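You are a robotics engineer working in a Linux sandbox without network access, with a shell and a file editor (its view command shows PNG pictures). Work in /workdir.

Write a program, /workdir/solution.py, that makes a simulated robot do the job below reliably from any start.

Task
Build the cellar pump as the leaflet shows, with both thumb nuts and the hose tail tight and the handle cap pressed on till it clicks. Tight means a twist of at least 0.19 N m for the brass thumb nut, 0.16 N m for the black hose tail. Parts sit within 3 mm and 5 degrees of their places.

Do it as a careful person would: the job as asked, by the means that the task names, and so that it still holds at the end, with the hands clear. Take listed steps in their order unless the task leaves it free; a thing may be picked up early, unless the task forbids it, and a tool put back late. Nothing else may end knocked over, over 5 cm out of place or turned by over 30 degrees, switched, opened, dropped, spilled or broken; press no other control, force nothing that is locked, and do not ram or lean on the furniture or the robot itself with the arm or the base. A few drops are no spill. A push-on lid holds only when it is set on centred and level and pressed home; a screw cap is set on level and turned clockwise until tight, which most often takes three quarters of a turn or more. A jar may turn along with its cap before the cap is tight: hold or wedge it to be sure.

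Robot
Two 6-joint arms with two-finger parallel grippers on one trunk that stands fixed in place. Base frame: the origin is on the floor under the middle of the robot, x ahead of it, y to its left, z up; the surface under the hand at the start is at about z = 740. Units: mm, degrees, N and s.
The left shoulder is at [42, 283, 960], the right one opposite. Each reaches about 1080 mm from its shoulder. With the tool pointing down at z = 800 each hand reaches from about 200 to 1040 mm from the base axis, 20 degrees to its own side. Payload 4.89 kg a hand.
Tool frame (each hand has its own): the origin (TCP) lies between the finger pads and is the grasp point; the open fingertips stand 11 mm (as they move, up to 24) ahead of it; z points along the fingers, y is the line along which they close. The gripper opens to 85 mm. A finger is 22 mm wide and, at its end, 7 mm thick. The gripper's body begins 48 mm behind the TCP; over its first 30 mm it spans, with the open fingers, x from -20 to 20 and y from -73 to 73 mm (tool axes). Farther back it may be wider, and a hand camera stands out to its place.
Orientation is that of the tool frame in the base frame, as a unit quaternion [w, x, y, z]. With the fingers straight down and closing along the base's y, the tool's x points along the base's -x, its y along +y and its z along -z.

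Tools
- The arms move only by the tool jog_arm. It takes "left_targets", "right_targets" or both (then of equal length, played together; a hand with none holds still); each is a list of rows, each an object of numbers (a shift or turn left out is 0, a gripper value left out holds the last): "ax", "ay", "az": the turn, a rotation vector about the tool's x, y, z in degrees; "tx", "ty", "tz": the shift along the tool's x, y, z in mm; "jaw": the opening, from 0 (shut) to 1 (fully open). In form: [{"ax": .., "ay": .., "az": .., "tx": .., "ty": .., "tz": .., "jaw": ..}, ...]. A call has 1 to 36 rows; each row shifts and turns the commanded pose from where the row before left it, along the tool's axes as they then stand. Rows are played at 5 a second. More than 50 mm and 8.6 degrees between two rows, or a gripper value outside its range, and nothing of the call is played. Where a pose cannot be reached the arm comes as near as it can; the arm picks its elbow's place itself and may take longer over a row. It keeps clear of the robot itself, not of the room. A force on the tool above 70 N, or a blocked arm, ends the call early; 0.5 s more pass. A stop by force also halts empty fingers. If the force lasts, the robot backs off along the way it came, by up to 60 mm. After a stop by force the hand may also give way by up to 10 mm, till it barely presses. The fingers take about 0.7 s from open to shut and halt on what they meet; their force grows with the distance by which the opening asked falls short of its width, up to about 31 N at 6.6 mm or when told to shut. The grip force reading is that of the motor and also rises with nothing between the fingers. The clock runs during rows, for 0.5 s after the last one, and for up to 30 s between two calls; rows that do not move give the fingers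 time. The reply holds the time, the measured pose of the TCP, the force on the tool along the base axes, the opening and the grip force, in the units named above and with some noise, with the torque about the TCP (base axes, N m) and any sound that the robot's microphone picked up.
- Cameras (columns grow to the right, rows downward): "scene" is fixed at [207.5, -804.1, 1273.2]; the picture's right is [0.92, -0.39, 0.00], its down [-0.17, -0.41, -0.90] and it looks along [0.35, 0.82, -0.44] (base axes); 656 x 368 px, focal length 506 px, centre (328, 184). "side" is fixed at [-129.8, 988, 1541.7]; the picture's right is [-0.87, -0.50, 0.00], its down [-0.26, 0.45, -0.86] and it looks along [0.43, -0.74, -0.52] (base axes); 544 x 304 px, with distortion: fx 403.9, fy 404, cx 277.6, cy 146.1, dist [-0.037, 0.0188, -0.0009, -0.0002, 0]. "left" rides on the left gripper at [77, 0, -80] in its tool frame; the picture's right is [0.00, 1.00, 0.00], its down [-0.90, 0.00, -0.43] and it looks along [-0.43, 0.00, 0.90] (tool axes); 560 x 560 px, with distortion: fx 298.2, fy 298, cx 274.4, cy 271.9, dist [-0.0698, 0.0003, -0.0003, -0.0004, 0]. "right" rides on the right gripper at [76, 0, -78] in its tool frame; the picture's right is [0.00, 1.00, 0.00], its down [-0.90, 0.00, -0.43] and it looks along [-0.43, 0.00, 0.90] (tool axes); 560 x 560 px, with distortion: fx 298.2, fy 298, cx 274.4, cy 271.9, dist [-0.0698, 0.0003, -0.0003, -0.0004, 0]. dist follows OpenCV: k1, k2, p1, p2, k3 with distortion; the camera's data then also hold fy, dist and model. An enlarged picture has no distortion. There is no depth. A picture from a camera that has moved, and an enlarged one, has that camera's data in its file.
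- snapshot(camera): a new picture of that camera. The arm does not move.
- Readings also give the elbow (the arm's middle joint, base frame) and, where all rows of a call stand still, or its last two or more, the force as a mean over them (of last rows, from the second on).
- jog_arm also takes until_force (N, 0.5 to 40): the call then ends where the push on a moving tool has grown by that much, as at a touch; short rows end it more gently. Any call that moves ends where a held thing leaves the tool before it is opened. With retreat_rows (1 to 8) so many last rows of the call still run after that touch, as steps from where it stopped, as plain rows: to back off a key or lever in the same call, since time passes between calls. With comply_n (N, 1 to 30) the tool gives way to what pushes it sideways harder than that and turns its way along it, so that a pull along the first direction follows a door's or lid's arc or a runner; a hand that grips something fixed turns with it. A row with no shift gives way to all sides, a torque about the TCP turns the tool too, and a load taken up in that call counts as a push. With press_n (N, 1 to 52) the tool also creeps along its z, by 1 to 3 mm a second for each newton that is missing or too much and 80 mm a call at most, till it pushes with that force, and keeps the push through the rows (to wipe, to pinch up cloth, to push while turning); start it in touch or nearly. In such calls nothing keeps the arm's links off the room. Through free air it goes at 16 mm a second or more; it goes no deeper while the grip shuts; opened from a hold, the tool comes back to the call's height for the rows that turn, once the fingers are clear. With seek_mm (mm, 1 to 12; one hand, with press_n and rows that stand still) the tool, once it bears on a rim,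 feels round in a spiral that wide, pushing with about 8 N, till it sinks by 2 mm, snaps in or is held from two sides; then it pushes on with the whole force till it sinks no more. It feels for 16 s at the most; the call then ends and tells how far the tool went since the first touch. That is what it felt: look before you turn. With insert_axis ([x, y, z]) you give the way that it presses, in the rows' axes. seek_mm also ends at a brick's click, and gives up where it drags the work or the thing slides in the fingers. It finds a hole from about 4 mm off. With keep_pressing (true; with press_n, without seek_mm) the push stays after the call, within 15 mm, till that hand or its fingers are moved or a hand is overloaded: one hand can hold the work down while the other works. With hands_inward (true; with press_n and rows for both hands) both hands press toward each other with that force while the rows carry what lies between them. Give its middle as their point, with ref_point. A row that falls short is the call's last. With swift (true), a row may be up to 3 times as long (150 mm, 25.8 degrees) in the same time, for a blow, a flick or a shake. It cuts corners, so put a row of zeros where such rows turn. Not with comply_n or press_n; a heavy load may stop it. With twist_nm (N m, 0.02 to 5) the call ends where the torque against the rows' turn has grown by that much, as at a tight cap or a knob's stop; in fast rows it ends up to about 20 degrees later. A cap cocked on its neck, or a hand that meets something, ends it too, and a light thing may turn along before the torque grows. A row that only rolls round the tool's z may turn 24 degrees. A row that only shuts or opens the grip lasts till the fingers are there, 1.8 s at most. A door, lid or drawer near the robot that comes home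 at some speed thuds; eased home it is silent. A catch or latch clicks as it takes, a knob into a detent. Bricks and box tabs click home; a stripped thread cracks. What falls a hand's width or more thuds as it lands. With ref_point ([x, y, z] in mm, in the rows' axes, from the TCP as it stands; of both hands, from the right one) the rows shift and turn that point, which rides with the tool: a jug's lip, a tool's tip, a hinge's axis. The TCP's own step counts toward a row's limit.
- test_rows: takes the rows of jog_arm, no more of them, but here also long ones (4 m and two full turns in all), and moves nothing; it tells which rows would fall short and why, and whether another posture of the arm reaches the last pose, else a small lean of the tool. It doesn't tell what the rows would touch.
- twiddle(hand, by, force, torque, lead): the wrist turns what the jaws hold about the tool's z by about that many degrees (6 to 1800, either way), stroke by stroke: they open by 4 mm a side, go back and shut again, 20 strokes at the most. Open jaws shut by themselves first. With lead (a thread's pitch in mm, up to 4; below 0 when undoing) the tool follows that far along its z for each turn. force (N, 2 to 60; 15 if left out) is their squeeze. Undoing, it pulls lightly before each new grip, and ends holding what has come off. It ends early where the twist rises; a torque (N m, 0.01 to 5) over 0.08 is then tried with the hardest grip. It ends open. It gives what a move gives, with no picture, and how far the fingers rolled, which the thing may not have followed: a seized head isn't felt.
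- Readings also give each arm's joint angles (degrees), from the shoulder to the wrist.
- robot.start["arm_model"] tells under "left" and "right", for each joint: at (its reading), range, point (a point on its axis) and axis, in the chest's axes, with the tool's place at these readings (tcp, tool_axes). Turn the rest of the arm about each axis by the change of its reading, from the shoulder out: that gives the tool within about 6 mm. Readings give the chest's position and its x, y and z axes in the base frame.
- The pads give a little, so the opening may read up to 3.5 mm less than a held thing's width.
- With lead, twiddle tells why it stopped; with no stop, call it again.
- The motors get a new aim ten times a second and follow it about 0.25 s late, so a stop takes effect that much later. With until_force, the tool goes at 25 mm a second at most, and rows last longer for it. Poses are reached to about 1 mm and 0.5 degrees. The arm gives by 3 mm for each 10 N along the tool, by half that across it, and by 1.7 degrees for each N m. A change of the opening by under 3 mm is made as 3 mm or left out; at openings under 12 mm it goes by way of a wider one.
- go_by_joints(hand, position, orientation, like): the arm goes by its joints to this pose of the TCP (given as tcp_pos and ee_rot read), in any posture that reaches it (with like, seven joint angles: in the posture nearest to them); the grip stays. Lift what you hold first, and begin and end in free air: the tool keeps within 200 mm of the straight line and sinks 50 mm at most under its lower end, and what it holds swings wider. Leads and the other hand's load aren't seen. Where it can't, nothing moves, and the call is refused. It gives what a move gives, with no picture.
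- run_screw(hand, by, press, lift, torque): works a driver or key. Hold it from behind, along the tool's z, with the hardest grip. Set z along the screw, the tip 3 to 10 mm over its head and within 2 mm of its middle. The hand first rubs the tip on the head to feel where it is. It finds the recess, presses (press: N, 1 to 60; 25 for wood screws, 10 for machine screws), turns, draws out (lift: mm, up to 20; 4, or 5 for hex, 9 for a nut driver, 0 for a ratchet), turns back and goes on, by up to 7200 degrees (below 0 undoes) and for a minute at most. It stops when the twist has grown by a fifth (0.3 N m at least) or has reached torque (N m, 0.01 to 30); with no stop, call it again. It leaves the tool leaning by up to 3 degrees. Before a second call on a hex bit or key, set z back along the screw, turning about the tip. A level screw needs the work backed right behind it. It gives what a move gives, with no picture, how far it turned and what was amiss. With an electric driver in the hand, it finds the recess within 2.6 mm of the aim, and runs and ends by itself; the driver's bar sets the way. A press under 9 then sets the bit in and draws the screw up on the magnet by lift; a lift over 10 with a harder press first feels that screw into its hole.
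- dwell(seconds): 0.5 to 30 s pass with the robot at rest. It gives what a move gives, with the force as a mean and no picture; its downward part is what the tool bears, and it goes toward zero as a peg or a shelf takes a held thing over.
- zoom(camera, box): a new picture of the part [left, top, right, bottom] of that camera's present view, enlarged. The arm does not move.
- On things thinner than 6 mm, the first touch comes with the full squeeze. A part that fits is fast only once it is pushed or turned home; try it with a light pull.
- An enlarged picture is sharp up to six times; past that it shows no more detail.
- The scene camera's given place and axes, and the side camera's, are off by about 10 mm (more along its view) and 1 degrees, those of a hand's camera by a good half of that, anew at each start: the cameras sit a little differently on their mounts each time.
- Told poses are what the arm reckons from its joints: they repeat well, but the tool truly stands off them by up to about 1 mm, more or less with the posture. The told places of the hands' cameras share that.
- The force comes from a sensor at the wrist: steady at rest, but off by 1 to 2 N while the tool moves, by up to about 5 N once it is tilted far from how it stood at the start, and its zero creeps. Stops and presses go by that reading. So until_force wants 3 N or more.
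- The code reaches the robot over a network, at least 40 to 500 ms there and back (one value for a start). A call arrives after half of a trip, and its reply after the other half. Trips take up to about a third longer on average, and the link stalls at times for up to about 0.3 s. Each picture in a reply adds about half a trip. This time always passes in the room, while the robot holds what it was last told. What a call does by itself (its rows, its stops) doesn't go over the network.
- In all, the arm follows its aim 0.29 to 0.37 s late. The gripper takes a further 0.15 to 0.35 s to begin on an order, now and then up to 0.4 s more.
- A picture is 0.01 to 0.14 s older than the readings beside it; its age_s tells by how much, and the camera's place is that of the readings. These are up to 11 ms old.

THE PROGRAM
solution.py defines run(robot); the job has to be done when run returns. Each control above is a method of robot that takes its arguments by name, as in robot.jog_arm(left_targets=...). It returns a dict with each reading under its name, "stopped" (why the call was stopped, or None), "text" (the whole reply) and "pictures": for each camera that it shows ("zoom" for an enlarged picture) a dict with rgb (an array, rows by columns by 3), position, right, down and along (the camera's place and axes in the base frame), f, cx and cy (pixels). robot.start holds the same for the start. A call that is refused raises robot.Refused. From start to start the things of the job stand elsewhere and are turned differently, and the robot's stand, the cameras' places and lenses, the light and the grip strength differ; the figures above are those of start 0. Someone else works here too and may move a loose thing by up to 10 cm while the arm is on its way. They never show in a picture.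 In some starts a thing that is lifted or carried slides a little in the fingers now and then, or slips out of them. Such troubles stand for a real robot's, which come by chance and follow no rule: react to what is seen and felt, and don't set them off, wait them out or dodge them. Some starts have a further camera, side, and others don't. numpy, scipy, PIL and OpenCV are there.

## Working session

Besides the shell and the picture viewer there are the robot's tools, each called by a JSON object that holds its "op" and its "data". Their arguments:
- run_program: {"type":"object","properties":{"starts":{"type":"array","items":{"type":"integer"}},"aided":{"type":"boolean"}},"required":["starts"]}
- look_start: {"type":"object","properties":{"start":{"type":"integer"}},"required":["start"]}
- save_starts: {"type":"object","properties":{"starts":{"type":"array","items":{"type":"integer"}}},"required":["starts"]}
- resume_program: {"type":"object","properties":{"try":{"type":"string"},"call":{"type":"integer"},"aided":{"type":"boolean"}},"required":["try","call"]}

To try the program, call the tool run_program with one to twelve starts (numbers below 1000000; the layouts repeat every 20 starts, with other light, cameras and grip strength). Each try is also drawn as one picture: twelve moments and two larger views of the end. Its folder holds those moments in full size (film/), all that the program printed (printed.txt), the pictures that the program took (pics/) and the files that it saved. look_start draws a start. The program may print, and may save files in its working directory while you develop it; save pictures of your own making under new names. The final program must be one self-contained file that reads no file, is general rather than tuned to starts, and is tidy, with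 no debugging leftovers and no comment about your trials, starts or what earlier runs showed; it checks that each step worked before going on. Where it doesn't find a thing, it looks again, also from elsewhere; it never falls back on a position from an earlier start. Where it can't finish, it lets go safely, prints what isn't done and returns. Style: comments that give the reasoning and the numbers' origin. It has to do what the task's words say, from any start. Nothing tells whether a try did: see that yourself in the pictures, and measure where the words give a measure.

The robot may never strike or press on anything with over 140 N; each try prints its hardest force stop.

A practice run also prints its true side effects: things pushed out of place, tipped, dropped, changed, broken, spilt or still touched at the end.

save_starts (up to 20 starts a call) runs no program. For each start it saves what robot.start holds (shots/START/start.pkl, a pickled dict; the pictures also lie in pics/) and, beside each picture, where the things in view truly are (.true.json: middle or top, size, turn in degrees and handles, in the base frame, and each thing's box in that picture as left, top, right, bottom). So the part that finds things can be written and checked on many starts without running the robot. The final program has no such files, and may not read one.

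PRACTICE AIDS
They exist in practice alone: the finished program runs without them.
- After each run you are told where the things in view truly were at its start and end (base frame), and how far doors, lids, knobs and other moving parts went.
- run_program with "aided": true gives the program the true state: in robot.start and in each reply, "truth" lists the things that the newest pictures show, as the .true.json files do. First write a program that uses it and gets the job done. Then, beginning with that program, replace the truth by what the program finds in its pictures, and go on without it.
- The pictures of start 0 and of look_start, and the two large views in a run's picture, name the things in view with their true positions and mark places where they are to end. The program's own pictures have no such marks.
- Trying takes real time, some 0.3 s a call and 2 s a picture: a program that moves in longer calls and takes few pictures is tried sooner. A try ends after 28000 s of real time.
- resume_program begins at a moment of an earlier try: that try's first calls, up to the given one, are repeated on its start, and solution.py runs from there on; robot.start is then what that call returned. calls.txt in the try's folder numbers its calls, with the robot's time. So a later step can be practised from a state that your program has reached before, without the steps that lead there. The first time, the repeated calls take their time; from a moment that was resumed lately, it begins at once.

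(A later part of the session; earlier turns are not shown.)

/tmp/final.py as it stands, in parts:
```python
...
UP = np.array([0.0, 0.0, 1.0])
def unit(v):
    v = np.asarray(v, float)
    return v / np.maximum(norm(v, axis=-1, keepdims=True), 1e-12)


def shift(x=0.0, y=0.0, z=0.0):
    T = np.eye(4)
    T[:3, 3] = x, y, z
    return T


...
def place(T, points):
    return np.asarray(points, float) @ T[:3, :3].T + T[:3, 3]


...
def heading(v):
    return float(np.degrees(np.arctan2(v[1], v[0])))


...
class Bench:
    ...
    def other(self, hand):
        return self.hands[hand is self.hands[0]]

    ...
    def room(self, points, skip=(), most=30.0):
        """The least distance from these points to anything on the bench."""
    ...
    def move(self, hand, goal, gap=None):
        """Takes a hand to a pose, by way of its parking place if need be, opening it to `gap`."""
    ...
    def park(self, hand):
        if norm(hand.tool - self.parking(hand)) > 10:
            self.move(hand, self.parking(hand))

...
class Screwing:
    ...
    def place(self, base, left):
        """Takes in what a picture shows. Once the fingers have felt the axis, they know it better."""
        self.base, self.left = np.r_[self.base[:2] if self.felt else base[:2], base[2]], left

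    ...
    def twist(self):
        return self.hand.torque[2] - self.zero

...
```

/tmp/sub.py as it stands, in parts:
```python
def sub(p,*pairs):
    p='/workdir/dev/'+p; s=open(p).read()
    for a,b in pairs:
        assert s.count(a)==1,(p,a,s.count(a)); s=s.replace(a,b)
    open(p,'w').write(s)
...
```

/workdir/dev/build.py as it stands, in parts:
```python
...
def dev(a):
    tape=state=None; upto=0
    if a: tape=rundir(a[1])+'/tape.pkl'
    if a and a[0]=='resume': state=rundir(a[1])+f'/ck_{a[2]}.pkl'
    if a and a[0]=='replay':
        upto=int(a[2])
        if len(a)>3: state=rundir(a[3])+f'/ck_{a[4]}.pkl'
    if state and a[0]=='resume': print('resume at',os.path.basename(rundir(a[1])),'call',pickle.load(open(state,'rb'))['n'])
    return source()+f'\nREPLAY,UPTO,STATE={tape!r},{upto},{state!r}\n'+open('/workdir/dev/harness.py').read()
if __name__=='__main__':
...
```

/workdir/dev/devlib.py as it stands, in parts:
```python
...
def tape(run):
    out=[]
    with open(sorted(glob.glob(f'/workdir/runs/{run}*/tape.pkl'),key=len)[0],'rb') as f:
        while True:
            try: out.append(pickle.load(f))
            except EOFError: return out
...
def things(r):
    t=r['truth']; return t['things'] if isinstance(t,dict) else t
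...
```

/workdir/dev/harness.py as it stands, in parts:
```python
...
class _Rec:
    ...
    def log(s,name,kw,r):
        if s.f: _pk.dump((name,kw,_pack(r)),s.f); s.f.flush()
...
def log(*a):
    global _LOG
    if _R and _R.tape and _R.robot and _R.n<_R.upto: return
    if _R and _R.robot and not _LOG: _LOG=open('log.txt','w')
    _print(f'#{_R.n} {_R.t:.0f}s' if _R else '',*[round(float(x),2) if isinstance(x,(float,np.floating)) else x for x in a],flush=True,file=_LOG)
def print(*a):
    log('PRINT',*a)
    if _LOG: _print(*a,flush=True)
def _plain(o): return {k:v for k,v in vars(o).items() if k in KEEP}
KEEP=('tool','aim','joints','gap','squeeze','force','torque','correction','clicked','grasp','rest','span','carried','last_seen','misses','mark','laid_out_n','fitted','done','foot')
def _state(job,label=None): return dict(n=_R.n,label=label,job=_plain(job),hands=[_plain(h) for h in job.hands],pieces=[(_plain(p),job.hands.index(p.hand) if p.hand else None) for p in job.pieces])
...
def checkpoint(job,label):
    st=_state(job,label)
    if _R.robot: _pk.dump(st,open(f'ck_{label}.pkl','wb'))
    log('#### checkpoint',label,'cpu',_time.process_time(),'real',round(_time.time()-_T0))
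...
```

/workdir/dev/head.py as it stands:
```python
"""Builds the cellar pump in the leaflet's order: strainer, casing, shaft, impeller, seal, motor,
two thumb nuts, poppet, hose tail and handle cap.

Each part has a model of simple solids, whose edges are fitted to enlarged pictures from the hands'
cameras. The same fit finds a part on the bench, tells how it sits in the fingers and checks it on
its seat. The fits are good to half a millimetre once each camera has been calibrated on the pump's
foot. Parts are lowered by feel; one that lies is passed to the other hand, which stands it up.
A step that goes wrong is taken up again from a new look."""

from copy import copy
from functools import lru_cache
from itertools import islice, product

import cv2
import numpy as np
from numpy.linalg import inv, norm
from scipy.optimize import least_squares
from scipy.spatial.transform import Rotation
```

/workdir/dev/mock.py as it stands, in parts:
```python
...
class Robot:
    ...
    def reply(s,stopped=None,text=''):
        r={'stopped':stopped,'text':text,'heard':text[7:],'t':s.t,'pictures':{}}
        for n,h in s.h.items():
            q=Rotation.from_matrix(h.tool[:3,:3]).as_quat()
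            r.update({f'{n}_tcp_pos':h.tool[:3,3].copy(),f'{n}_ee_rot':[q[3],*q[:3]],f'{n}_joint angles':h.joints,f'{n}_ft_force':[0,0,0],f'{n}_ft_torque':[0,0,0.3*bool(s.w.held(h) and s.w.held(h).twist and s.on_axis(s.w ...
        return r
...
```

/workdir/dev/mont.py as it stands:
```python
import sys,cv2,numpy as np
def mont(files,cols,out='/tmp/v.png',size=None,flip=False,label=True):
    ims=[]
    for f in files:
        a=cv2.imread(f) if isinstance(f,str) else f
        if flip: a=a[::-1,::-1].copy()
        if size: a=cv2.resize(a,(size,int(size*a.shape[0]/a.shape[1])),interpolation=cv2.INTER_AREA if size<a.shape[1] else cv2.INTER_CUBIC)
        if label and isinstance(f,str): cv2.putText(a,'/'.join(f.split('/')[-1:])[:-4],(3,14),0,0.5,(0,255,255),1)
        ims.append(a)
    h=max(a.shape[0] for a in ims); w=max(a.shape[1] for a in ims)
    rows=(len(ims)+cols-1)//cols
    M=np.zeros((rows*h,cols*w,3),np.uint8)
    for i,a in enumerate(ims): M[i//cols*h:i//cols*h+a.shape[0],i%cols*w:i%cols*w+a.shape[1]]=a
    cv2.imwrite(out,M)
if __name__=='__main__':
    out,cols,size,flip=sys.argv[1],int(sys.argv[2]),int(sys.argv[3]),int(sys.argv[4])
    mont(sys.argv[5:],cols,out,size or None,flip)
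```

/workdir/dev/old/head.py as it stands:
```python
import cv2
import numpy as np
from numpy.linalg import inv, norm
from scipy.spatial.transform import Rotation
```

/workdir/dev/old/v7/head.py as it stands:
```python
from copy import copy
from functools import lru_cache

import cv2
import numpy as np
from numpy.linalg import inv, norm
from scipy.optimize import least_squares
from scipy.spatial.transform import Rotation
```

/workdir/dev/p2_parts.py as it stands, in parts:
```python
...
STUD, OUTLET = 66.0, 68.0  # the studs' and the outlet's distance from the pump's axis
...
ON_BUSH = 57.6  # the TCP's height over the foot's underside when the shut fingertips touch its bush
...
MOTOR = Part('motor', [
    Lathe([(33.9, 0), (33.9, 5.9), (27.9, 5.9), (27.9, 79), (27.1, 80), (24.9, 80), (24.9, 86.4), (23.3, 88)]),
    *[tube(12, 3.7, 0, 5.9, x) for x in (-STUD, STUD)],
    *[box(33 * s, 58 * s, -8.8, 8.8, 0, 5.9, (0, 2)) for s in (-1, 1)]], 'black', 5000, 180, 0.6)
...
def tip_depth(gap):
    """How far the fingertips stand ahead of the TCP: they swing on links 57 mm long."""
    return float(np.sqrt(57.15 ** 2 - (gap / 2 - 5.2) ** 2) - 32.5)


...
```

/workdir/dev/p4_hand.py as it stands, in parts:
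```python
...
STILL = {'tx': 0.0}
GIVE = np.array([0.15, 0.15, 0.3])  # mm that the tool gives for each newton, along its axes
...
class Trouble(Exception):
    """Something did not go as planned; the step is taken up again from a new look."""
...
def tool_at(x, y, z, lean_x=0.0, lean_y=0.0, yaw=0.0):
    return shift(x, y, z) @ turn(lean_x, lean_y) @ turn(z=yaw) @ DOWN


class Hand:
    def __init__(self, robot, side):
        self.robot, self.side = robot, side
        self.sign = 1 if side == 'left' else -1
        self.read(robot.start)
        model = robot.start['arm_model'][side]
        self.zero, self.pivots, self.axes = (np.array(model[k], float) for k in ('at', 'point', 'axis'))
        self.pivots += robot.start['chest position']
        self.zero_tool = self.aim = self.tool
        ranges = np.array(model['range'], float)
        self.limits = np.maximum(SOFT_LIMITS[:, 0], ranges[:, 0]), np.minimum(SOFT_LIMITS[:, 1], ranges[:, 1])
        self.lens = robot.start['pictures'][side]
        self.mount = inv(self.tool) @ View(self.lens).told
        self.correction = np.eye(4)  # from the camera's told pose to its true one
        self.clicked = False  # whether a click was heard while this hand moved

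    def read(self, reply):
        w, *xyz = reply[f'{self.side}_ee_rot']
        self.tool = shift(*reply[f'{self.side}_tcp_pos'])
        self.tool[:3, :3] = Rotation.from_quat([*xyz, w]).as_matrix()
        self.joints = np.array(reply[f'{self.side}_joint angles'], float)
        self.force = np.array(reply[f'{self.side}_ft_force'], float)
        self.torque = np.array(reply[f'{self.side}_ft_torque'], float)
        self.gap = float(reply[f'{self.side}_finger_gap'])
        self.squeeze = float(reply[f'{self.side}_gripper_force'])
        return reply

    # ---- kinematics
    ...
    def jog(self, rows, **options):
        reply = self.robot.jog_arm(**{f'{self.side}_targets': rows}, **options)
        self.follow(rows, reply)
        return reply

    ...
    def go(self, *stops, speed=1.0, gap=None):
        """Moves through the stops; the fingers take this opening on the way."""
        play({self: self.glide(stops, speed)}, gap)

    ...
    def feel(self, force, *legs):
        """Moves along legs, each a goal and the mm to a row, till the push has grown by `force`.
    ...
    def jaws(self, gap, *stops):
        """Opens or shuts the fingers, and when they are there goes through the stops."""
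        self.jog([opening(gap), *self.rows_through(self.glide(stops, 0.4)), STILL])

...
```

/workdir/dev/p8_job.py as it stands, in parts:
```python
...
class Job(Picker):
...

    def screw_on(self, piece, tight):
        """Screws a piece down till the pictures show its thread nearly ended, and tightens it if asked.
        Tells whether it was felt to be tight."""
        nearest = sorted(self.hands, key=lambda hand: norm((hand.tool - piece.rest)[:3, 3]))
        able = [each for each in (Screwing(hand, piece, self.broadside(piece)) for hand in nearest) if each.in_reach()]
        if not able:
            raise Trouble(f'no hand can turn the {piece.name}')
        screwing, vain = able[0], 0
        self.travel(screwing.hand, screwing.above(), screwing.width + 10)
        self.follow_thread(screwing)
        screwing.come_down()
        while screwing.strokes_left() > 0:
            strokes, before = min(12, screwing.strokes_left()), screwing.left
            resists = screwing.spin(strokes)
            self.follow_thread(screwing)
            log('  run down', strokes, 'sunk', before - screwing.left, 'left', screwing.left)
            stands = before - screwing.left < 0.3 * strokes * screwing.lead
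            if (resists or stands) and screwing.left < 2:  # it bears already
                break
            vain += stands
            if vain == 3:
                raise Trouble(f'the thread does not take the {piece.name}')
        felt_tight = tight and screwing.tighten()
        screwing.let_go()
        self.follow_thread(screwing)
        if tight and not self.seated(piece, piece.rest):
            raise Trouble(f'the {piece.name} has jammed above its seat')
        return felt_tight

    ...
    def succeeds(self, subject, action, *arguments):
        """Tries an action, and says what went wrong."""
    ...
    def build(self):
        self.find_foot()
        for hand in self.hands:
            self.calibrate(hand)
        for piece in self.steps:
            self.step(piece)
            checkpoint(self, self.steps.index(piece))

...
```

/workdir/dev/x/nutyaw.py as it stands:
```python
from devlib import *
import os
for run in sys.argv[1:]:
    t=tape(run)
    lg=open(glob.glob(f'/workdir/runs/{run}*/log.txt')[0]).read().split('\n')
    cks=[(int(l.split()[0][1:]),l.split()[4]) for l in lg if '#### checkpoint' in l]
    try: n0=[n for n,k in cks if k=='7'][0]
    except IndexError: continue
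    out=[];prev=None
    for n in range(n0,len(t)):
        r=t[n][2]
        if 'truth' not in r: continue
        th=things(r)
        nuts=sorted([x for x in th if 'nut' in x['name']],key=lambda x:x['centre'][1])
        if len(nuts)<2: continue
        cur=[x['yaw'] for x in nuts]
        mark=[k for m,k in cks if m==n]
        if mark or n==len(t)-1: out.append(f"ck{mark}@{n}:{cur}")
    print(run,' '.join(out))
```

```bash
cd /workdir/dev; cat > x/nt2.py <<'EOF'
from devlib import *
t=tape('034_start111'); prev=None
for n,(name,kw,r) in enumerate(t):
    if 'truth' not in r or 't' not in r or n==0: continue
    th=things(r)
    nuts=sorted([x for x in th if 'nut' in x['name']],key=lambda x:x['centre'][1])
    cur=[(x['yaw'],x['centre']) for x in nuts][-1:]
    if not cur: continue
    mot=[(x['yaw'],x['centre']) for x in th if 'motor' in x['name']]
    if cur[0][0]!=prev: print(n,r['t'],name,cur,mot,r['left_ft_force'],r['right_ft_force'])
    prev=cur[0][0]
print([x for x in things(t[-1][2]) if 'nut' in x['name'] or 'motor' in x['name'] or 'tail' in x['name']])
EOF
python3 -c "exec(open('x/nt2.py').read())"; grep -v "measure\|survey" ../runs/034_start111/log.txt | cut -c1-120 | sed -n 1,70p | grep -E "closed|lowered|spun|stroke|PRINT|pressed"
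```

```text
426 915.1 jog_arm [(158.0, [560.0, 21.0, 824.0])] [(-91.0, [560.0, -45.0, 853.0])] [0.4, -0.2, 0.6] [-0.3, 0.5, 0.4]
433 928.0 jog_arm [(159.0, [560.0, 21.0, 824.0])] [(-91.0, [560.0, -45.0, 853.0])] [0.2, -0.2, 0.3] [0.1, 0.7, 0.5]
441 944.7 jog_arm [(160.0, [560.0, 21.0, 824.0])] [(-91.0, [560.0, -45.0, 853.0])] [0.5, -0.2, 0.6] [-0.6, 1.0, 0.2]
472 1014.1 jog_arm [(162.0, [560.0, 21.0, 824.0])] [(-91.0, [560.0, -45.0, 853.0])] [-0.7, 3.4, 0.3] [0.5, 1.1, 1.1]
473 1023.3 jog_arm [(165.0, [560.0, 21.0, 824.0])] [(-91.0, [560.0, -46.0, 853.0])] [0.4, 0.6, 1.2] [0.5, 0.8, 1.0]
474 1032.3 jog_arm [(169.0, [560.0, 21.0, 824.0])] [(-91.0, [559.0, -46.0, 853.0])] [0.3, -0.3, 0.6] [0.2, 1.3, 1.2]
476 1036.1 jog_arm [(171.0, [560.0, 21.0, 824.0])] [(-91.0, [559.0, -46.0, 853.0])] [0.4, 0.5, 1.4] [0.4, 0.9, 1.3]
477 1040.3 jog_arm [(174.0, [560.0, 21.0, 824.0])] [(-91.0, [559.0, -46.0, 853.0])] [1.1, 0.1, -2.2] [0.3, 1.3, 0.8]
478 1044.4 jog_arm [(176.0, [560.0, 21.0, 824.0])] [(-91.0, [559.0, -46.0, 853.0])] [0.1, 0.8, 3.3] [0.0, 1.2, 1.0]
479 1047.8 jog_arm [(179.0, [560.0, 21.0, 824.0])] [(-90.0, [559.0, -46.0, 853.0])] [0.3, 0.3, 3.5] [0.2, 0.9, 1.1]
480 1050.8 jog_arm [(180.0, [560.0, 21.0, 824.0])] [(-90.0, [559.0, -46.0, 853.0])] [-0.1, -0.2, 0.5] [0.1, 1.3, 1.3]
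481 1054.2 jog_arm [(-180.0, [560.0, 21.0, 824.0])] [(-90.0, [559.0, -46.0, 853.0])] [0.8, 0.0, 0.0] [0.1, 1.3, 1.0]
485 1066.8 jog_arm [(-179.0, [560.0, 21.0, 824.0])] [(-90.0, [559.0, -46.0, 853.0])] [0.3, 0.2, 0.3] [0.2, 1.3, 1.1]
487 1070.8 jog_arm [(-180.0, [560.0, 21.0, 824.0])] [(-90.0, [559.0, -46.0, 853.0])] [0.3, -0.4, 2.7] [0.2, 1.2, 1.3]
496 1088.6 jog_arm [(-179.0, [560.0, 21.0, 824.0])] [(-90.0, [559.0, -46.0, 853.0])] [0.2, -0.3, 0.4] [0.1, 0.1, 1.5]
502 1103.2 jog_arm [(-178.0, [560.0, 21.0, 824.0])] [(-90.0, [559.0, -45.0, 853.0])] [0.1, -0.3, 0.4] [-1.8, -4.5, 14.1]
503 1105.2 jog_arm [(-177.0, [560.0, 21.0, 824.0])] [(-90.0, [559.0, -45.0, 853.0])] [0.0, -0.5, 0.2] [-6.9, -8.0, 27.3]
[{'name': 'pump motor', 'centre': [559.0, -45.0, 853.0], 'size': [156.0, 68.0, 88.0], 'yaw': -90.0, 'tilt': 1, 'foot_top_z': [808.0, 898.0]}, {'name': 'brass thumb nut', 'centre': [559.0, -111.0, 822.0], 'size': [26.0, 26.0, 16.0], 'yaw': 39.0, 'tilt': 1, 'foot_top_z': [814.0, 831.0]}, {'name': 'brass thumb nut', 'centre': [560.0, 21.0, 824.0], 'size': [26.0, 26.0, 16.0], 'yaw': -177.0, 'tilt': 0, 'foot_top_z': [816.0, 832.0]}, {'name': 'black hose tail', 'centre': [491.0, -44.0, 842.0], 'size': [40.0, 40.0, 59.0], 'yaw': 80.0, 'tilt': 0, 'foot_top_z': [812.0, 871.0]}]
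#433 928s   closed 10.0 19.8 [0.1 0.7 0.5] [ 485.4 -235.8  794.5]
#440 942s   lowered True [0.04 0.3  1.34] [-0.3  0.7  1.4] [-0.15 -0.03  0.  ]
#442 945s PRINT valve poppet [(39.0, 822.0), (160.0, 824.0)]
#447 960s   closed 38.3 19.5 [-0.4  0.9  1. ] [ 471.1 -464.8  773.6]
#455 976s   closed 20.0 20.5 [ 0.6 -1.  -0.6] [440.   -0.1 979.7]
#463 993s   lowered True [ 0.39 -0.05  6.73] [0.5 0.2 1.2] [-0.03  0.03  0.02]
#472 1014s   spun [490.2 -43.3 849.1] [-0.7  3.4  0.3] 0.03 40.0
#473 1023s   spun [490.4 -43.2 847.6] [0.4 0.6 1.2] 0.0 39.2
#474 1032s   spun [490.7 -43.5 845.5] [ 0.3 -0.3  0.6] 0.01 39.7
#477 1040s   stroke 0.16 done 76.9 now -0.02 [ 1.1  0.1 -2.2] 39.7 False
#479 1048s   stroke 0.16 done 77.26 now -0.01 [0.3 0.3 3.5] 39.2 False
#481 1054s   stroke 0.16 done 76.79 now 0.02 [0.8 0.  0. ] 40.0 False
#483 1060s   stroke 0.16 done 76.9 now 0.01 [-3.1 -0.9  0.5] 38.9 False
#485 1067s   stroke 0.16 done 74.25 now -0.22 [0.3 0.2 0.3] 40.0 True
#490 1076s PRINT hose tail [(39.0, 822.0), (-180.0, 824.0)]
#496 1089s   closed 8.1 19.7 [0.1 0.1 1.5] [ 666.6 -136.4  793.3]
#501 1101s   lowered True [-0.17 -0.68  2.02] [-0.7 -1.   2.2] [-0.07  0.02  0.  ]
#502 1103s   pressed 15 [559.3 -45.6 930.1] [-1.8 -4.5 14.1]
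#503 1105s   pressed 28 [559.2 -46.5 929. ] [-6.9 -8.  27.3]
#505 1108s PRINT handle cap [(39.0, 822.0), (-177.0, 824.0)]
#506 1111s PRINT end [(39.0, 822.0), (-177.0, 824.0)]
#506 1111s PRINT sim 1111 cpu 17 calls 506
```

```bash
cd /workdir/dev; cat sub.py; cat mock.py; mkdir -p old/v8; cp head.py p[0-9]*.py old/v8/
```

```text
def sub(p,*pairs):
    p='/workdir/dev/'+p; s=open(p).read()
    for a,b in pairs:
        assert s.count(a)==1,(p,a,s.count(a)); s=s.replace(a,b)
    open(p,'w').write(s)
def between(p,a,b):
    s=open('/workdir/dev/'+p).read(); i=s.index(a); return s[i:s.index(b,i)]
"""dev only: runs the program on a kinematic stand-in with perfect vision; checks planning, clearances and time. mock.py layouts [v] [drop=NAME] [move=NAME]"""
exec(open('/workdir/dev/devlib.py').read())
import json
V='v' in sys.argv[2:]
OPT=dict(a.split('=') for a in sys.argv[2:] if '=' in a)
def log(*a):
    if V and not str(a[0]).strip().startswith(('measure','survey','calib')): print(f'{R.t:.0f}',*[round(float(x),2) if isinstance(x,(float,np.floating)) else x for x in a])
class Robot:
    class Refused(Exception): pass
    def __init__(s,k):
        s.rng=np.random.default_rng(k+int(OPT.get('seed',0))*100); s.start=load(f'/workdir/shots/{k}/start.pkl'); s.t=0; s.calls=0; s.warn={}
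        th=[]
        for f in glob.glob(f'/workdir/shots/{k}/pics/*.true.json'):
            x=json.load(open(f)); x=x['things'] if isinstance(x,dict) else x
            th+=[t for t in x if not any(t['name']==u['name'] and t['centre']==u['centre'] for u in th)]
        f=[t for t in th if t['name']=='pump foot'][0]
        s.w=Finder(s); s.w.foot=shift(*f['centre'][:2],752)@turn(z=f['yaw'])
        for p in s.w.pieces:
            t=[t for t in th if t['name']==NAMES[p.name]][0]; th.remove(t); c=np.array(t['centre'])
            loc=place(inv(s.w.foot),c); out=s.w.foot[:3,:3]@unit((loc-np.clip(loc,[-310,-80,-99],[310,160,99]))+1e-6)
            if t['tilt']>50:
                for _ in range(50):
                    T=shift(*c)@turn(z=-95 if p.part is POPPET else s.rng.uniform(0,360))@turn(y=t['tilt'])@shift(*-p.part.middle)
                    if s.w.room(place(T,p.part.skin))>-1.5: break
            else: T=shift(*c)@turn(*t['tilt']*unit(np.cross(UP,out)))@turn(z=t['yaw'])@shift(0,23.5*(p.part is CASING),-t['size'][2]/2)
            p.rest=T
        s.h={h.side:h for h in s.w.hands}; s.events=dict(OPT); s.carried=0
    def note(s,what,v):
        if v<s.warn.get(what,(99,))[0]: s.warn[what]=(round(float(v),1),round(s.t))
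    def reply(s,stopped=None,text=''):
        r={'stopped':stopped,'text':text,'heard':text[7:],'t':s.t,'pictures':{}}
        for n,h in s.h.items():
            q=Rotation.from_matrix(h.tool[:3,:3]).as_quat()
            r.update({f'{n}_tcp_pos':h.tool[:3,3].copy(),f'{n}_ee_rot':[q[3],*q[:3]],f'{n}_joint angles':h.joints,f'{n}_ft_force':[0,0,0],f'{n}_ft_torque':[0,0,0.3*bool(s.w.held(h) and s.w.held(h).twist and s.on_axis(s.w.held(h)) is not None and s.on_axis(s.w.held(h))<1e-3 and getattr(s,'bound',None) is s.w.held(h))],f'{n}_finger_gap':h.gap,f'{n}_gripper_force':20*bool(s.w.held(h))})
        return r
    def on_axis(s,p): 
        for q in s.w.pieces:
            d=(p.pose-s.w.foot@q.seat)[:3,3]
            if q.part is p.part and norm(d[:2])<2: return d[2]
    def jaw(s,h,g):
        p=s.w.held(h)
        if p and g>h.gap+1:
            p.rest=p.pose; p.hand=None; z=s.on_axis(p)
            if z is not None and not p.twist and p.part is not CAP and z<12: p.rest=shift(z=-z)@p.rest
            p=None
        if g<h.gap and not p:
            best=(g,None)
            for q in s.w.pieces:
                pts=place(inv(h.tool),q.points()); tip=tip_depth(30)
                pts=pts[(abs(pts[:,0])<11)&(pts[:,2]<tip)&(pts[:,2]>tip-38)&(abs(pts[:,1])<h.gap/2)]
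                if len(pts) and np.ptp(pts[:,1])>best[0]: best=(np.ptp(pts[:,1]),q)
            w,q=best
            if q: q.grasp=inv(h.tool)@q.pose; q.hand=h; g=g if q.part is SEAL else w
        elif p: g=h.gap
        h.gap=g
    def fall(s,p,at):
        for _ in range(200):
            spot=at+np.r_[s.rng.normal(0,40,2),0]
            poses=[T for T in s.w.resting(p.part,spot,True) if {'1':abs(T[2,2])<0.4,'2':T[2,2]<-0.99,'3':0.3<T[2,2]<0.4,'4':-0.4<T[2,2]<-0.2}[OPT['lie']]] if OPT.get('lie') else s.w.resting(p.part,spot,False)[:1]
            T=poses[s.rng.integers(len(poses))]; p.hand=None; p.rest=None
            if s.w.room(place(T,p.part.skin))>-1.5: break
        p.rest=T
    def jog_arm(s,left_targets=(),right_targets=(),swift=False,until_force=None,twist_nm=None,press_n=None,seek_mm=None):
        s.calls+=1; s.t+=0.65; n=max(len(left_targets),len(right_targets)); assert 1<=n<=36,n
        for i in range(n):
            s.t+=0.2
            for side,rows in (('left',left_targets),('right',right_targets)):
                if not rows: continue
                h=s.h[side]; row=rows[i]; st=np.array([row.get(k,0.) for k in ROW_KEYS]); m=3 if swift else 1
                if norm(st[:3])>50*m or norm(st[3:])>(24 if norm(st[:5])<1e-6 and not swift else 8.6*m)+1e-6: raise s.Refused(f'row too long {st}')
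                if until_force: s.t+=max(0,norm(st[:3])/25-0.2)
                if list(row)==['jaw']: s.t+=0.6
                T=h.tool@shift(*st[:3])@turn(*st[3:]); q=h.solve(T,h.joints); assert q is not None
                h.joints=q; p=s.w.held(h); z0=p and s.on_axis(p); old=h.tool; h.tool=T
                if p and p.twist and z0 is not None and z0<p.bears+.01 and abs(st[5])>1:
                    z=max(0,z0-st[5]*p.pitch/360); P=old@p.grasp; p.grasp=inv(T)@shift(z=z-z0)@P
                    if z==0: s.bound=p
                    if z==0 and twist_nm: return s.reply('the torque grew')
                elif p and until_force and s.on_axis(p) is not None and s.on_axis(p)<p.bears:
                    h.tool=shift(z=p.bears-s.on_axis(p))@T; return s.reply('force')
                elif p and until_force and s.w.room(p.points())<-0.5 and s.on_axis(p) is None: return s.reply('force')
                if press_n and p and p.part is CAP and press_n>20: h.tool=shift(z=-s.on_axis(p))@T; return s.reply(None,'heard: snap')
                if until_force and h.gap==0 and T[2,3]<752+ON_BUSH: h.tool=shift(z=752+ON_BUSH-T[2,3])@T; return s.reply('force')
                if 'jaw' in row: assert 0<=row['jaw']<=1; s.jaw(h,85*row['jaw'])
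                p=s.w.held(h)
                if p and p.name.endswith(s.events.get('drop','-')) and norm(st[:2])>20:
                    del s.events['drop']; s.fall(p,p.pose[:3,3]); h.gap=0 if p.part is not SEAL else h.gap; return s.reply('left the tool')
                if norm(st)>0 and h.gap>0 or p:
                    g=place(h.tool,gripper_skin(round(h.gap))[::2]); near=[q for q in s.w.pieces if norm(place(q.pose,q.part.middle)-h.tool[:3,3])<70 and abs(place(inv(h.tool),place(q.pose,q.part.middle))[1])<8]
                    s.note('grip'+('F' if norm(st[:3])>12 else ''),s.w.room(g,near))
                    if p and norm(st[:2])>8 and p.points()[:,2].min()>790: s.note('load',s.w.room(p.points()))
                    o=s.w.other(h); s.note('hands',distance(fingers(round(o.gap))+WRIST,place(inv(o.tool),g)).min())
                    s.note('bones/10',norm(h.bones(h.joints)[:20,None]-o.bones(o.joints)[:20],axis=2).min()/10)
        return s.reply()
    def zoom(s,camera,box):
        s.t+=0.4; h=s.h[camera]; C=h.tool@h.mount; assert 0<=box[0]<box[2]<=560 and 0<=box[1]<box[3]<=560,box
        return {'pictures':{'zoom':dict(rgb=np.zeros((56,56,3),np.uint8),position=C[:3,3],right=C[:3,0],down=C[:3,1],along=C[:3,2],f=20,cx=28,cy=28)}}
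def truths(solids):
    out=[p.pose for p in R.w.pieces if p.part.solids is solids or (p.part is SEAL and solids is SQUEEZED_SEAL.solids)]
    return out or [R.w.foot]
def fit(solids,T,views,reach,trust,screens=(),axes=None):
    R.t+=0.12; P=min(truths(solids),key=lambda P:norm((P-T)[:3,3]))
    ok=norm((P-T)[:3,3])<15 and angle(P[:3,2],T[:3,2])<30
    return (shift(*R.rng.normal(0,.1,3))@P if ok else T),[0.7 if ok else 0.1]*len(views)
def search(part,sketches,spots,poses,free=None):
    spots=np.array(spots)
    if len(spots): poses(spots[0])
    taken=[p.rest for p in JOB.standing()]
    return [P for P in truths(part.solids) if len(spots) and norm((spots-place(P,part.middle))[:,:2],axis=1).min()<35 and (len(sketches)==1 or all(norm((P-Q)[:3,3])>3 for Q in taken))]
class Sketch:
    def __init__(s,view,hand): s.view=view
    def slide(s,part,T,reach): return 1,T
    def news(s,*a): return s
    def coloured(s,*a): return np.array([1.])
    def area(s,c,p,r): return 70*(norm(p-place(R.w.foot,ARROW))<10)
_J=Job
class Job(_J):
    def __init__(s,r):
        global JOB; JOB=s; _J.__init__(s,r); s.times=[]
    def step(s,p):
        if p.name.endswith(R.events.get('move','-')) and p.rest is not None:
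            del R.events['move']; q=R.w.pieces[s.pieces.index(p)]; R.fall(q,q.rest[:3,3]+[float(OPT.get('dx',30)),30,0])
        t=R.t; _J.step(s,p); s.times.append(round(R.t-t))
for k in map(int,sys.argv[1].split(',')):
    R=Robot(k); t0=time.process_time(); print('== layout',k); run(R)
    print('   t',round(R.t),JOB.times,'calls',R.calls,'cpu',round(time.process_time()-t0),R.warn,[float(round(R.on_axis(p),1)) if R.on_axis(p) is not None else None for p in R.w.pieces],flush=True)
```

```bash
cd /workdir/dev; cat > x/gmax.py <<'EOF'
from devlib import *
for run in '031_start111 031_start112 031_start113 031_start114 028_start50 028_start70 028_start59 027_start41 028_start52'.split():
    t=tape(run); out=[]
    for s in ('left','right'):
        g=np.array([(r[s+'_gripper_force'],r[s+'_finger_gap']) for _,_,r in t if s+'_gripper_force' in r])
        out.append((s,g[:,0].max(),np.median(g[(g[:,0]>10)&(g[:,1]>3),0]).round(1),g[:60][g[:60,1]<1,0][:4]))
    print(run,out)
EOF
python3 -c "exec(open('x/gmax.py').read())"; cat p1_geom.py | sed -n 1,75p
```

```text
031_start111 [('left', np.float64(20.5), np.float64(19.8), array([10.6, 10.3, 10.2])), ('right', np.float64(20.8), np.float64(19.8), array([15.7, 10. , 15.9, 16.7]))]
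031_start112 [('left', np.float64(20.6), np.float64(19.8), array([15.4, 10.3, 15.2])), ('right', np.float64(20.5), np.float64(19.8), array([16.2, 10.5, 16.2, 16.5]))]
031_start113 [('left', np.float64(27.5), np.float64(26.8), array([14.5, 16.7, 14.1])), ('right', np.float64(27.4), np.float64(26.7), array([20.3, 16.7, 20.2, 20. ]))]
031_start114 [('left', np.float64(30.5), np.float64(29.8), array([23.4, 20.1, 23.3])), ('right', np.float64(30.4), np.float64(29.8), array([22.3, 22.4, 21.8, 21.9]))]
028_start50 [('left', np.float64(42.4), np.float64(41.7), array([33. , 31.6, 32.5])), ('right', np.float64(42.4), np.float64(41.7), array([33.7, 31.8, 33.7, 34. ]))]
028_start70 [('left', np.float64(22.9), np.float64(21.8), array([18.4, 12.1, 17.9])), ('right', np.float64(22.6), np.float64(21.8), array([17.3, 12.1, 16.6, 17.8]))]
028_start59 [('left', np.float64(28.6), np.float64(27.8), array([21.2, 18.2, 20.7])), ('right', np.float64(28.5), np.float64(27.8), array([22.4, 18.2, 22.4, 22.9]))]
027_start41 [('left', np.float64(29.5), np.float64(28.7), array([22.2, 19.2, 22.2])), ('right', np.float64(29.5), np.float64(28.6), array([23.2, 18.5, 23.5, 23.5]))]
028_start52 [('left', np.float64(32.8), np.float64(31.6), array([23.9, 22. , 23.3, 25.7])), ('right', np.float64(32.4), np.float64(31.7), array([25.2, 22.2, 25.6, 24.9]))]
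# ------------------------------------------------------------------ poses (4 x 4, mm and degrees)

UP = np.array([0.0, 0.0, 1.0])


def unit(v):
    v = np.asarray(v, float)
    return v / np.maximum(norm(v, axis=-1, keepdims=True), 1e-12)


def shift(x=0.0, y=0.0, z=0.0):
    T = np.eye(4)
    T[:3, 3] = x, y, z
    return T


def turn(x=0.0, y=0.0, z=0.0):
    """The pose turned by the rotation vector (x, y, z)."""
    T = np.eye(4)
    T[:3, :3] = cv2.Rodrigues(np.radians([float(x), float(y), float(z)]))[0]
    return T


def rotvec(T):
    return Rotation.from_matrix(T[:3, :3]).as_rotvec(degrees=True)


def place(T, points):
    return np.asarray(points, float) @ T[:3, :3].T + T[:3, 3]


def angle(a, b):
    return float(np.degrees(np.arctan2(norm(np.cross(a, b)), np.dot(a, b))))


def swing(a, b):
    """The shortest turn that takes direction a to direction b."""
    axis = np.cross(a, b)
    if norm(axis) < 1e-9:
        axis = np.cross(a, [0.6, 0.8, 0.0])
    return turn(*unit(axis) * angle(a, b))


def about(point, T):
    """The turn T carried out about a point."""
    return shift(*point) @ T @ shift(*-np.asarray(point, float))


def heading(v):
    return float(np.degrees(np.arctan2(v[1], v[0])))


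def wrap(a, period=360.0):
    return (a + period / 2) % period - period / 2


def best_first(choices):
    """Sorts tuples that begin with their merit."""
    return sorted(choices, key=lambda choice: -choice[0])


def best_of(choices):
    return best_first(choices)[0]


# ------------------------------------------------------------------ shapes


def segment(a, b, step):
    """Points along a straight edge, and its direction at each."""
    a, b = np.asarray(a, float), np.asarray(b, float)
    n = max(1, round(norm(b - a) / step))
    return a + np.outer((np.arange(n) + 0.5) / n, b - a), np.tile(unit(b - a), (n, 1))
```

```bash
cd /workdir/dev; cat > x/e1.py <<'EOF'
from sub import *
sub('p4_hand.py',
("""        self.sign = 1 if side == 'left' else -1
        self.read(robot.start)
""","""        self.sign = 1 if side == 'left' else -1
        self.strength = 0.0  # the hardest grip that it has shown, in N
        self.read(robot.start)
"""),
("""        self.squeeze = float(reply[f'{self.side}_gripper_force'])
""","""        self.squeeze = float(reply[f'{self.side}_gripper_force'])
        self.strength = max(self.strength, self.squeeze)
"""))
sub('p8_job.py',
("""    def screw_on(self, piece, tight):
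""","""    def hold_motor(self, hand, nut):
        \"\"\"A hand comes aslant from the side away from a nut and keeps pressing the motor down. The edge
        of its fingertips bears 12 mm beyond the axis, which leaves the hand at the nut 15 mm of room.\"\"\"
        motor = next(piece for piece in self.pieces if piece.part is MOTOR)
        away = -unit(self.foot[:3, :3] @ nut.seat[:3, 3] * [1, 1, 0])
        goal = tool_at(0, 0, 0, *45 * np.cross(UP, away)[:2], heading(-away))
        goal = shift(*place(motor.rest, UP * MOTOR.height) + 12 * away - place(goal, (11, 0, tip_depth(0)))) @ goal
        self.move(hand, shift(*40 * (away + UP)) @ goal)
        hand.jaws(0)
        if not hand.feel(4, (shift(z=6) @ goal, 5), (shift(z=-6) @ goal, 1.2)) or norm(hand.tool - goal) > 5:
            raise Trouble('the motor was not felt where it was seen')
        # The arm gives more along the tool than across it, so it has to go aslant to push straight down.
        way = unit(GIVE * (-UP @ goal[:3, :3]))
        hand.jog([STILL] * 6, press_n=42, insert_axis=way.tolist(), keep_pressing=True)
        log('  holding', hand.tool[:3, 3] - goal[:3, 3], hand.force, hand.torque)

    def tighten(self, screwing):
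        \"\"\"Tells whether a piece was brought to its twist. Fingers that squeeze with under 30 N slip round
        a nut with too little to spare, so the other hand then takes some of the seal's push off it.\"\"\"
        piece, helper = screwing.piece, self.other(screwing.hand)
        if screwing.gentle or screwing.hand.strength > 30:
            return screwing.tighten()
        self.succeeds(piece.name, self.hold_motor, helper, piece)
        try:
            return screwing.tighten()
        finally:
            helper.go(shift(z=15) @ helper.aim @ shift(z=-45), speed=0.3)
            log('  let up', helper.tool[:3, 3], helper.force)
            self.park(helper)

    def screw_on(self, piece, tight):
"""),
("""        nearest = sorted(self.hands, key=lambda hand: norm((hand.tool - piece.rest)[:3, 3]))
""","""        # A nut is left to the hand on its side, so that the other can get at the motor.
        side = round((piece.rest - self.foot)[1, 3] / STUD) * tight
        nearest = sorted(self.hands, key=lambda hand: (-hand.sign * side, norm((hand.tool - piece.rest)[:3, 3])))
"""),
("felt_tight = tight and screwing.tighten()","felt_tight = tight and self.tighten(screwing)"),
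("checkpoint(self, self.steps.index(piece))","checkpoint(self, self.steps.index(piece) + 2 * (piece is self.steps[6] and piece.done))"))
sub('mock.py',
("press_n=None,seek_mm=None):","press_n=None,seek_mm=None,insert_axis=None,keep_pressing=None):"),
("                if until_force and h.gap==0 and T[2,3]<752+ON_BUSH:","                if until_force and h.gap==0 and T[2,2]>-0.8 and place(T,(11,0,tip_depth(0)))[2]<897: return s.reply('force')\n                if until_force and h.gap==0 and T[2,3]<752+ON_BUSH:"))
sub('harness.py',("'clicked','grasp'","'clicked','strength','grasp'"))
EOF
python3 -c "exec(open('x/e1.py').read())"; for g in 0,1,2,3,4 5,6,7,8,9 10,11,12,13,14 15,16,17,18,19; do python3 mock.py $g > /tmp/mock_$g.txt 2>&1 & done; wait; cat /tmp/mock_0* /tmp/mock_5* /tmp/mock_10* /tmp/mock_15* | cut -c1-260
```

```text
== layout 0
The pump is built.
   t 715 [34, 28, 28, 27, 26, 25, 125, 147, 41, 24, 117, 28] calls 192 cpu 20 {'grip': (1.9, 194), 'bones/10': (26.0, 486), 'gripF': (14.2, 97), 'load': (23.4, 602), 'hands': (10.2, 590)} [0.0, 0.0, 0.0, 0.0, 0.0, 0.0, 0.0, 0.0, 0.0, 0.0, 0.0]
== layout 1
The pump is built.
   t 722 [34, 28, 28, 27, 26, 25, 128, 154, 41, 23, 116, 26] calls 194 cpu 21 {'grip': (2.0, 194), 'bones/10': (25.7, 537), 'gripF': (13.3, 97), 'load': (23.2, 611), 'hands': (10.2, 599)} [0.0, 0.0, 0.0, 0.0, 0.0, 0.0, 0.0, 0.0, 0.0, -0.0, 0.0]
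== layout 2
The pump is built.
   t 718 [34, 28, 28, 27, 26, 25, 123, 152, 41, 23, 120, 25] calls 193 cpu 16 {'grip': (1.8, 195), 'bones/10': (26.0, 496), 'gripF': (13.4, 97), 'load': (23.3, 607), 'hands': (10.1, 594)} [0.0, 0.0, 0.0, 0.0, 0.0, 0.0, 0.0, 0.0, 0.0, 0.0, 0.0]
== layout 3
The pump is built.
   t 723 [34, 27, 28, 27, 26, 25, 123, 154, 46, 23, 117, 25] calls 194 cpu 17 {'grip': (1.9, 195), 'bones/10': (25.6, 494), 'gripF': (16.9, 508), 'load': (22.8, 613), 'hands': (11.4, 603)} [0.0, 0.0, 0.0, 0.0, 0.0, 0.0, 0.0, 0.0, 0.0, 0.0, 0.0]
== layout 4
The pump is built.
   t 717 [34, 27, 28, 26, 26, 25, 128, 148, 41, 23, 116, 28] calls 193 cpu 19 {'grip': (1.9, 194), 'bones/10': (25.6, 538), 'gripF': (13.5, 97), 'load': (23.4, 605), 'hands': (10.4, 593)} [0.0, 0.0, 0.0, 0.0, 0.0, 0.0, -0.0, 0.0, 0.0, 0.0, 0.0]
== layout 5
The pump is built.
   t 722 [35, 27, 28, 27, 23, 25, 124, 154, 45, 23, 117, 26] calls 193 cpu 20 {'grip': (1.9, 192), 'bones/10': (25.6, 491), 'gripF': (13.4, 98), 'load': (23.4, 611), 'hands': (11.6, 599)} [0.0, 0.0, 0.0, 0.0, 0.0, 0.0, 0.0, 0.0, 0.0, -0.0, 0.0]
== layout 6
The pump is built.
   t 719 [34, 27, 28, 27, 26, 25, 129, 148, 41, 23, 116, 28] calls 193 cpu 21 {'grip': (1.9, 194), 'bones/10': (25.3, 532), 'gripF': (13.4, 97), 'load': (22.7, 607), 'hands': (12.1, 596)} [0.0, 0.0, 0.0, 0.0, 0.0, 0.0, 0.0, 0.0, 0.0, 0.0, 0.0]
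== layout 7
The pump is built.
   t 721 [34, 27, 28, 27, 26, 25, 127, 154, 41, 23, 116, 27] calls 193 cpu 16 {'grip': (2.0, 194), 'bones/10': (25.8, 502), 'gripF': (7.4, 243), 'load': (23.3, 610), 'hands': (10.8, 597)} [0.0, 0.0, 0.0, 0.0, 0.0, 0.0, 0.0, 0.0, 0.0, 0.0, 0.0]
== layout 8
The pump is built.
   t 706 [34, 27, 28, 27, 26, 25, 121, 146, 41, 23, 115, 27] calls 190 cpu 16 {'grip': (1.8, 193), 'bones/10': (25.8, 528), 'gripF': (12.4, 362), 'load': (23.5, 594), 'hands': (10.3, 582)} [0.0, 0.0, 0.0, 0.0, 0.0, 0.0, 0.0, 0.0, 0.0, 0.0, 0.0]
== layout 9
The pump is built.
   t 721 [34, 27, 28, 26, 26, 25, 123, 151, 46, 23, 120, 25] calls 193 cpu 19 {'grip': (2.0, 193), 'bones/10': (26.0, 540), 'gripF': (14.8, 244), 'load': (23.5, 611), 'hands': (10.5, 599)} [0.0, 0.0, 0.0, 0.0, 0.0, 0.0, 0.0, 0.0, 0.0, 0.0, 0.0]
== layout 10
With the valve poppet: the valve poppet cannot be handed over.
The pump is built.
   t 777 [36, 28, 28, 27, 26, 25, 127, 151, 41, 69, 123, 28] calls 210 cpu 29 {'grip': (1.9, 197), 'bones/10': (25.7, 496), 'gripF': (16.9, 511), 'load': (20.7, 616), 'hands': (8.4, 606)} [0.0, 0.0, 0.0, 0.0, 0.0, 0.0, -0.0, 0.0, 0.0, 0.0, 0.0]
== layout 11
The pump is built.
   t 720 [34, 27, 28, 27, 26, 25, 127, 154, 41, 23, 117, 25] calls 194 cpu 19 {'grip': (2.0, 194), 'bones/10': (25.9, 539), 'gripF': (14.3, 98), 'load': (23.2, 610), 'hands': (10.2, 598)} [0.0, 0.0, 0.0, 0.0, 0.0, 0.0, 0.0, 0.0, 0.0, 0.0, 0.0]
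== layout 12
The pump is built.
   t 718 [34, 28, 28, 27, 26, 25, 123, 151, 41, 23, 117, 27] calls 193 cpu 16 {'grip': (2.0, 195), 'bones/10': (25.4, 538), 'gripF': (13.9, 370), 'load': (23.4, 606), 'hands': (10.3, 594)} [0.0, 0.0, 0.0, 0.0, 0.0, 0.0, 0.0, 0.0, 0.0, 0.0, 0.0]
== layout 13
The pump is built.
   t 714 [35, 27, 28, 27, 23, 25, 122, 150, 41, 23, 120, 25] calls 190 cpu 17 {'grip': (2.0, 193), 'bones/10': (25.6, 533), 'gripF': (14.4, 98), 'load': (23.6, 604), 'hands': (10.4, 592)} [0.0, 0.0, 0.0, 0.0, 0.0, 0.0, 0.0, 0.0, 0.0, 0.0, 0.0]
== layout 14
The pump is built.
   t 714 [34, 27, 28, 27, 26, 25, 128, 148, 41, 23, 116, 25] calls 193 cpu 19 {'grip': (2.0, 194), 'bones/10': (25.8, 496), 'gripF': (15.4, 229), 'load': (23.5, 604), 'hands': (10.7, 592)} [0.0, 0.0, 0.0, 0.0, 0.0, 0.0, -0.0, 0.0, 0.0, 0.0, 0.0]
== layout 15
The pump is built.
   t 714 [34, 27, 28, 27, 26, 25, 125, 146, 41, 24, 117, 28] calls 191 cpu 20 {'grip': (2.0, 194), 'bones/10': (25.5, 526), 'gripF': (13.4, 97), 'load': (23.4, 602), 'hands': (10.1, 589)} [0.0, 0.0, 0.0, 0.0, 0.0, 0.0, -0.0, 0.0, 0.0, 0.0, 0.0]
== layout 16
The pump is built.
   t 720 [35, 29, 28, 27, 26, 25, 124, 147, 46, 23, 116, 27] calls 193 cpu 21 {'grip': (1.9, 197), 'bones/10': (25.4, 541), 'gripF': (15.7, 233), 'load': (23.2, 608), 'hands': (10.4, 596)} [0.0, 0.0, 0.0, 0.0, 0.0, 0.0, 0.0, 0.0, 0.0, 0.0, 0.0]
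== layout 17
The pump is built.
   t 721 [34, 27, 28, 27, 26, 25, 127, 152, 41, 23, 117, 26] calls 193 cpu 16 {'grip': (1.9, 194), 'bones/10': (25.5, 534), 'gripF': (13.3, 97), 'load': (22.7, 610), 'hands': (11.4, 599)} [0.0, 0.0, 0.0, 0.0, 0.0, 0.0, 0.0, 0.0, 0.0, 0.0, 0.0]
== layout 18
The pump is built.
   t 723 [34, 27, 28, 27, 26, 25, 126, 158, 41, 23, 115, 25] calls 194 cpu 17 {'grip': (2.0, 195), 'bones/10': (25.4, 499), 'gripF': (16.9, 514), 'load': (23.4, 613), 'hands': (10.1, 600)} [0.0, 0.0, 0.0, 0.0, 0.0, 0.0, 0.0, 0.0, 0.0, 0.0, 0.0]
== layout 19
The pump is built.
   t 726 [34, 28, 28, 27, 26, 25, 124, 151, 46, 24, 120, 26] calls 194 cpu 19 {'grip': (1.9, 195), 'bones/10': (25.4, 498), 'gripF': (13.4, 98), 'load': (23.6, 615), 'hands': (10.2, 603)} [0.0, 0.0, 0.0, 0.0, 0.0, 0.0, 0.0, 0.0, 0.0, 0.0, 0.0]
```

```bash
cd /workdir; python3 dev/build.py
```

```text
2146 lines
```

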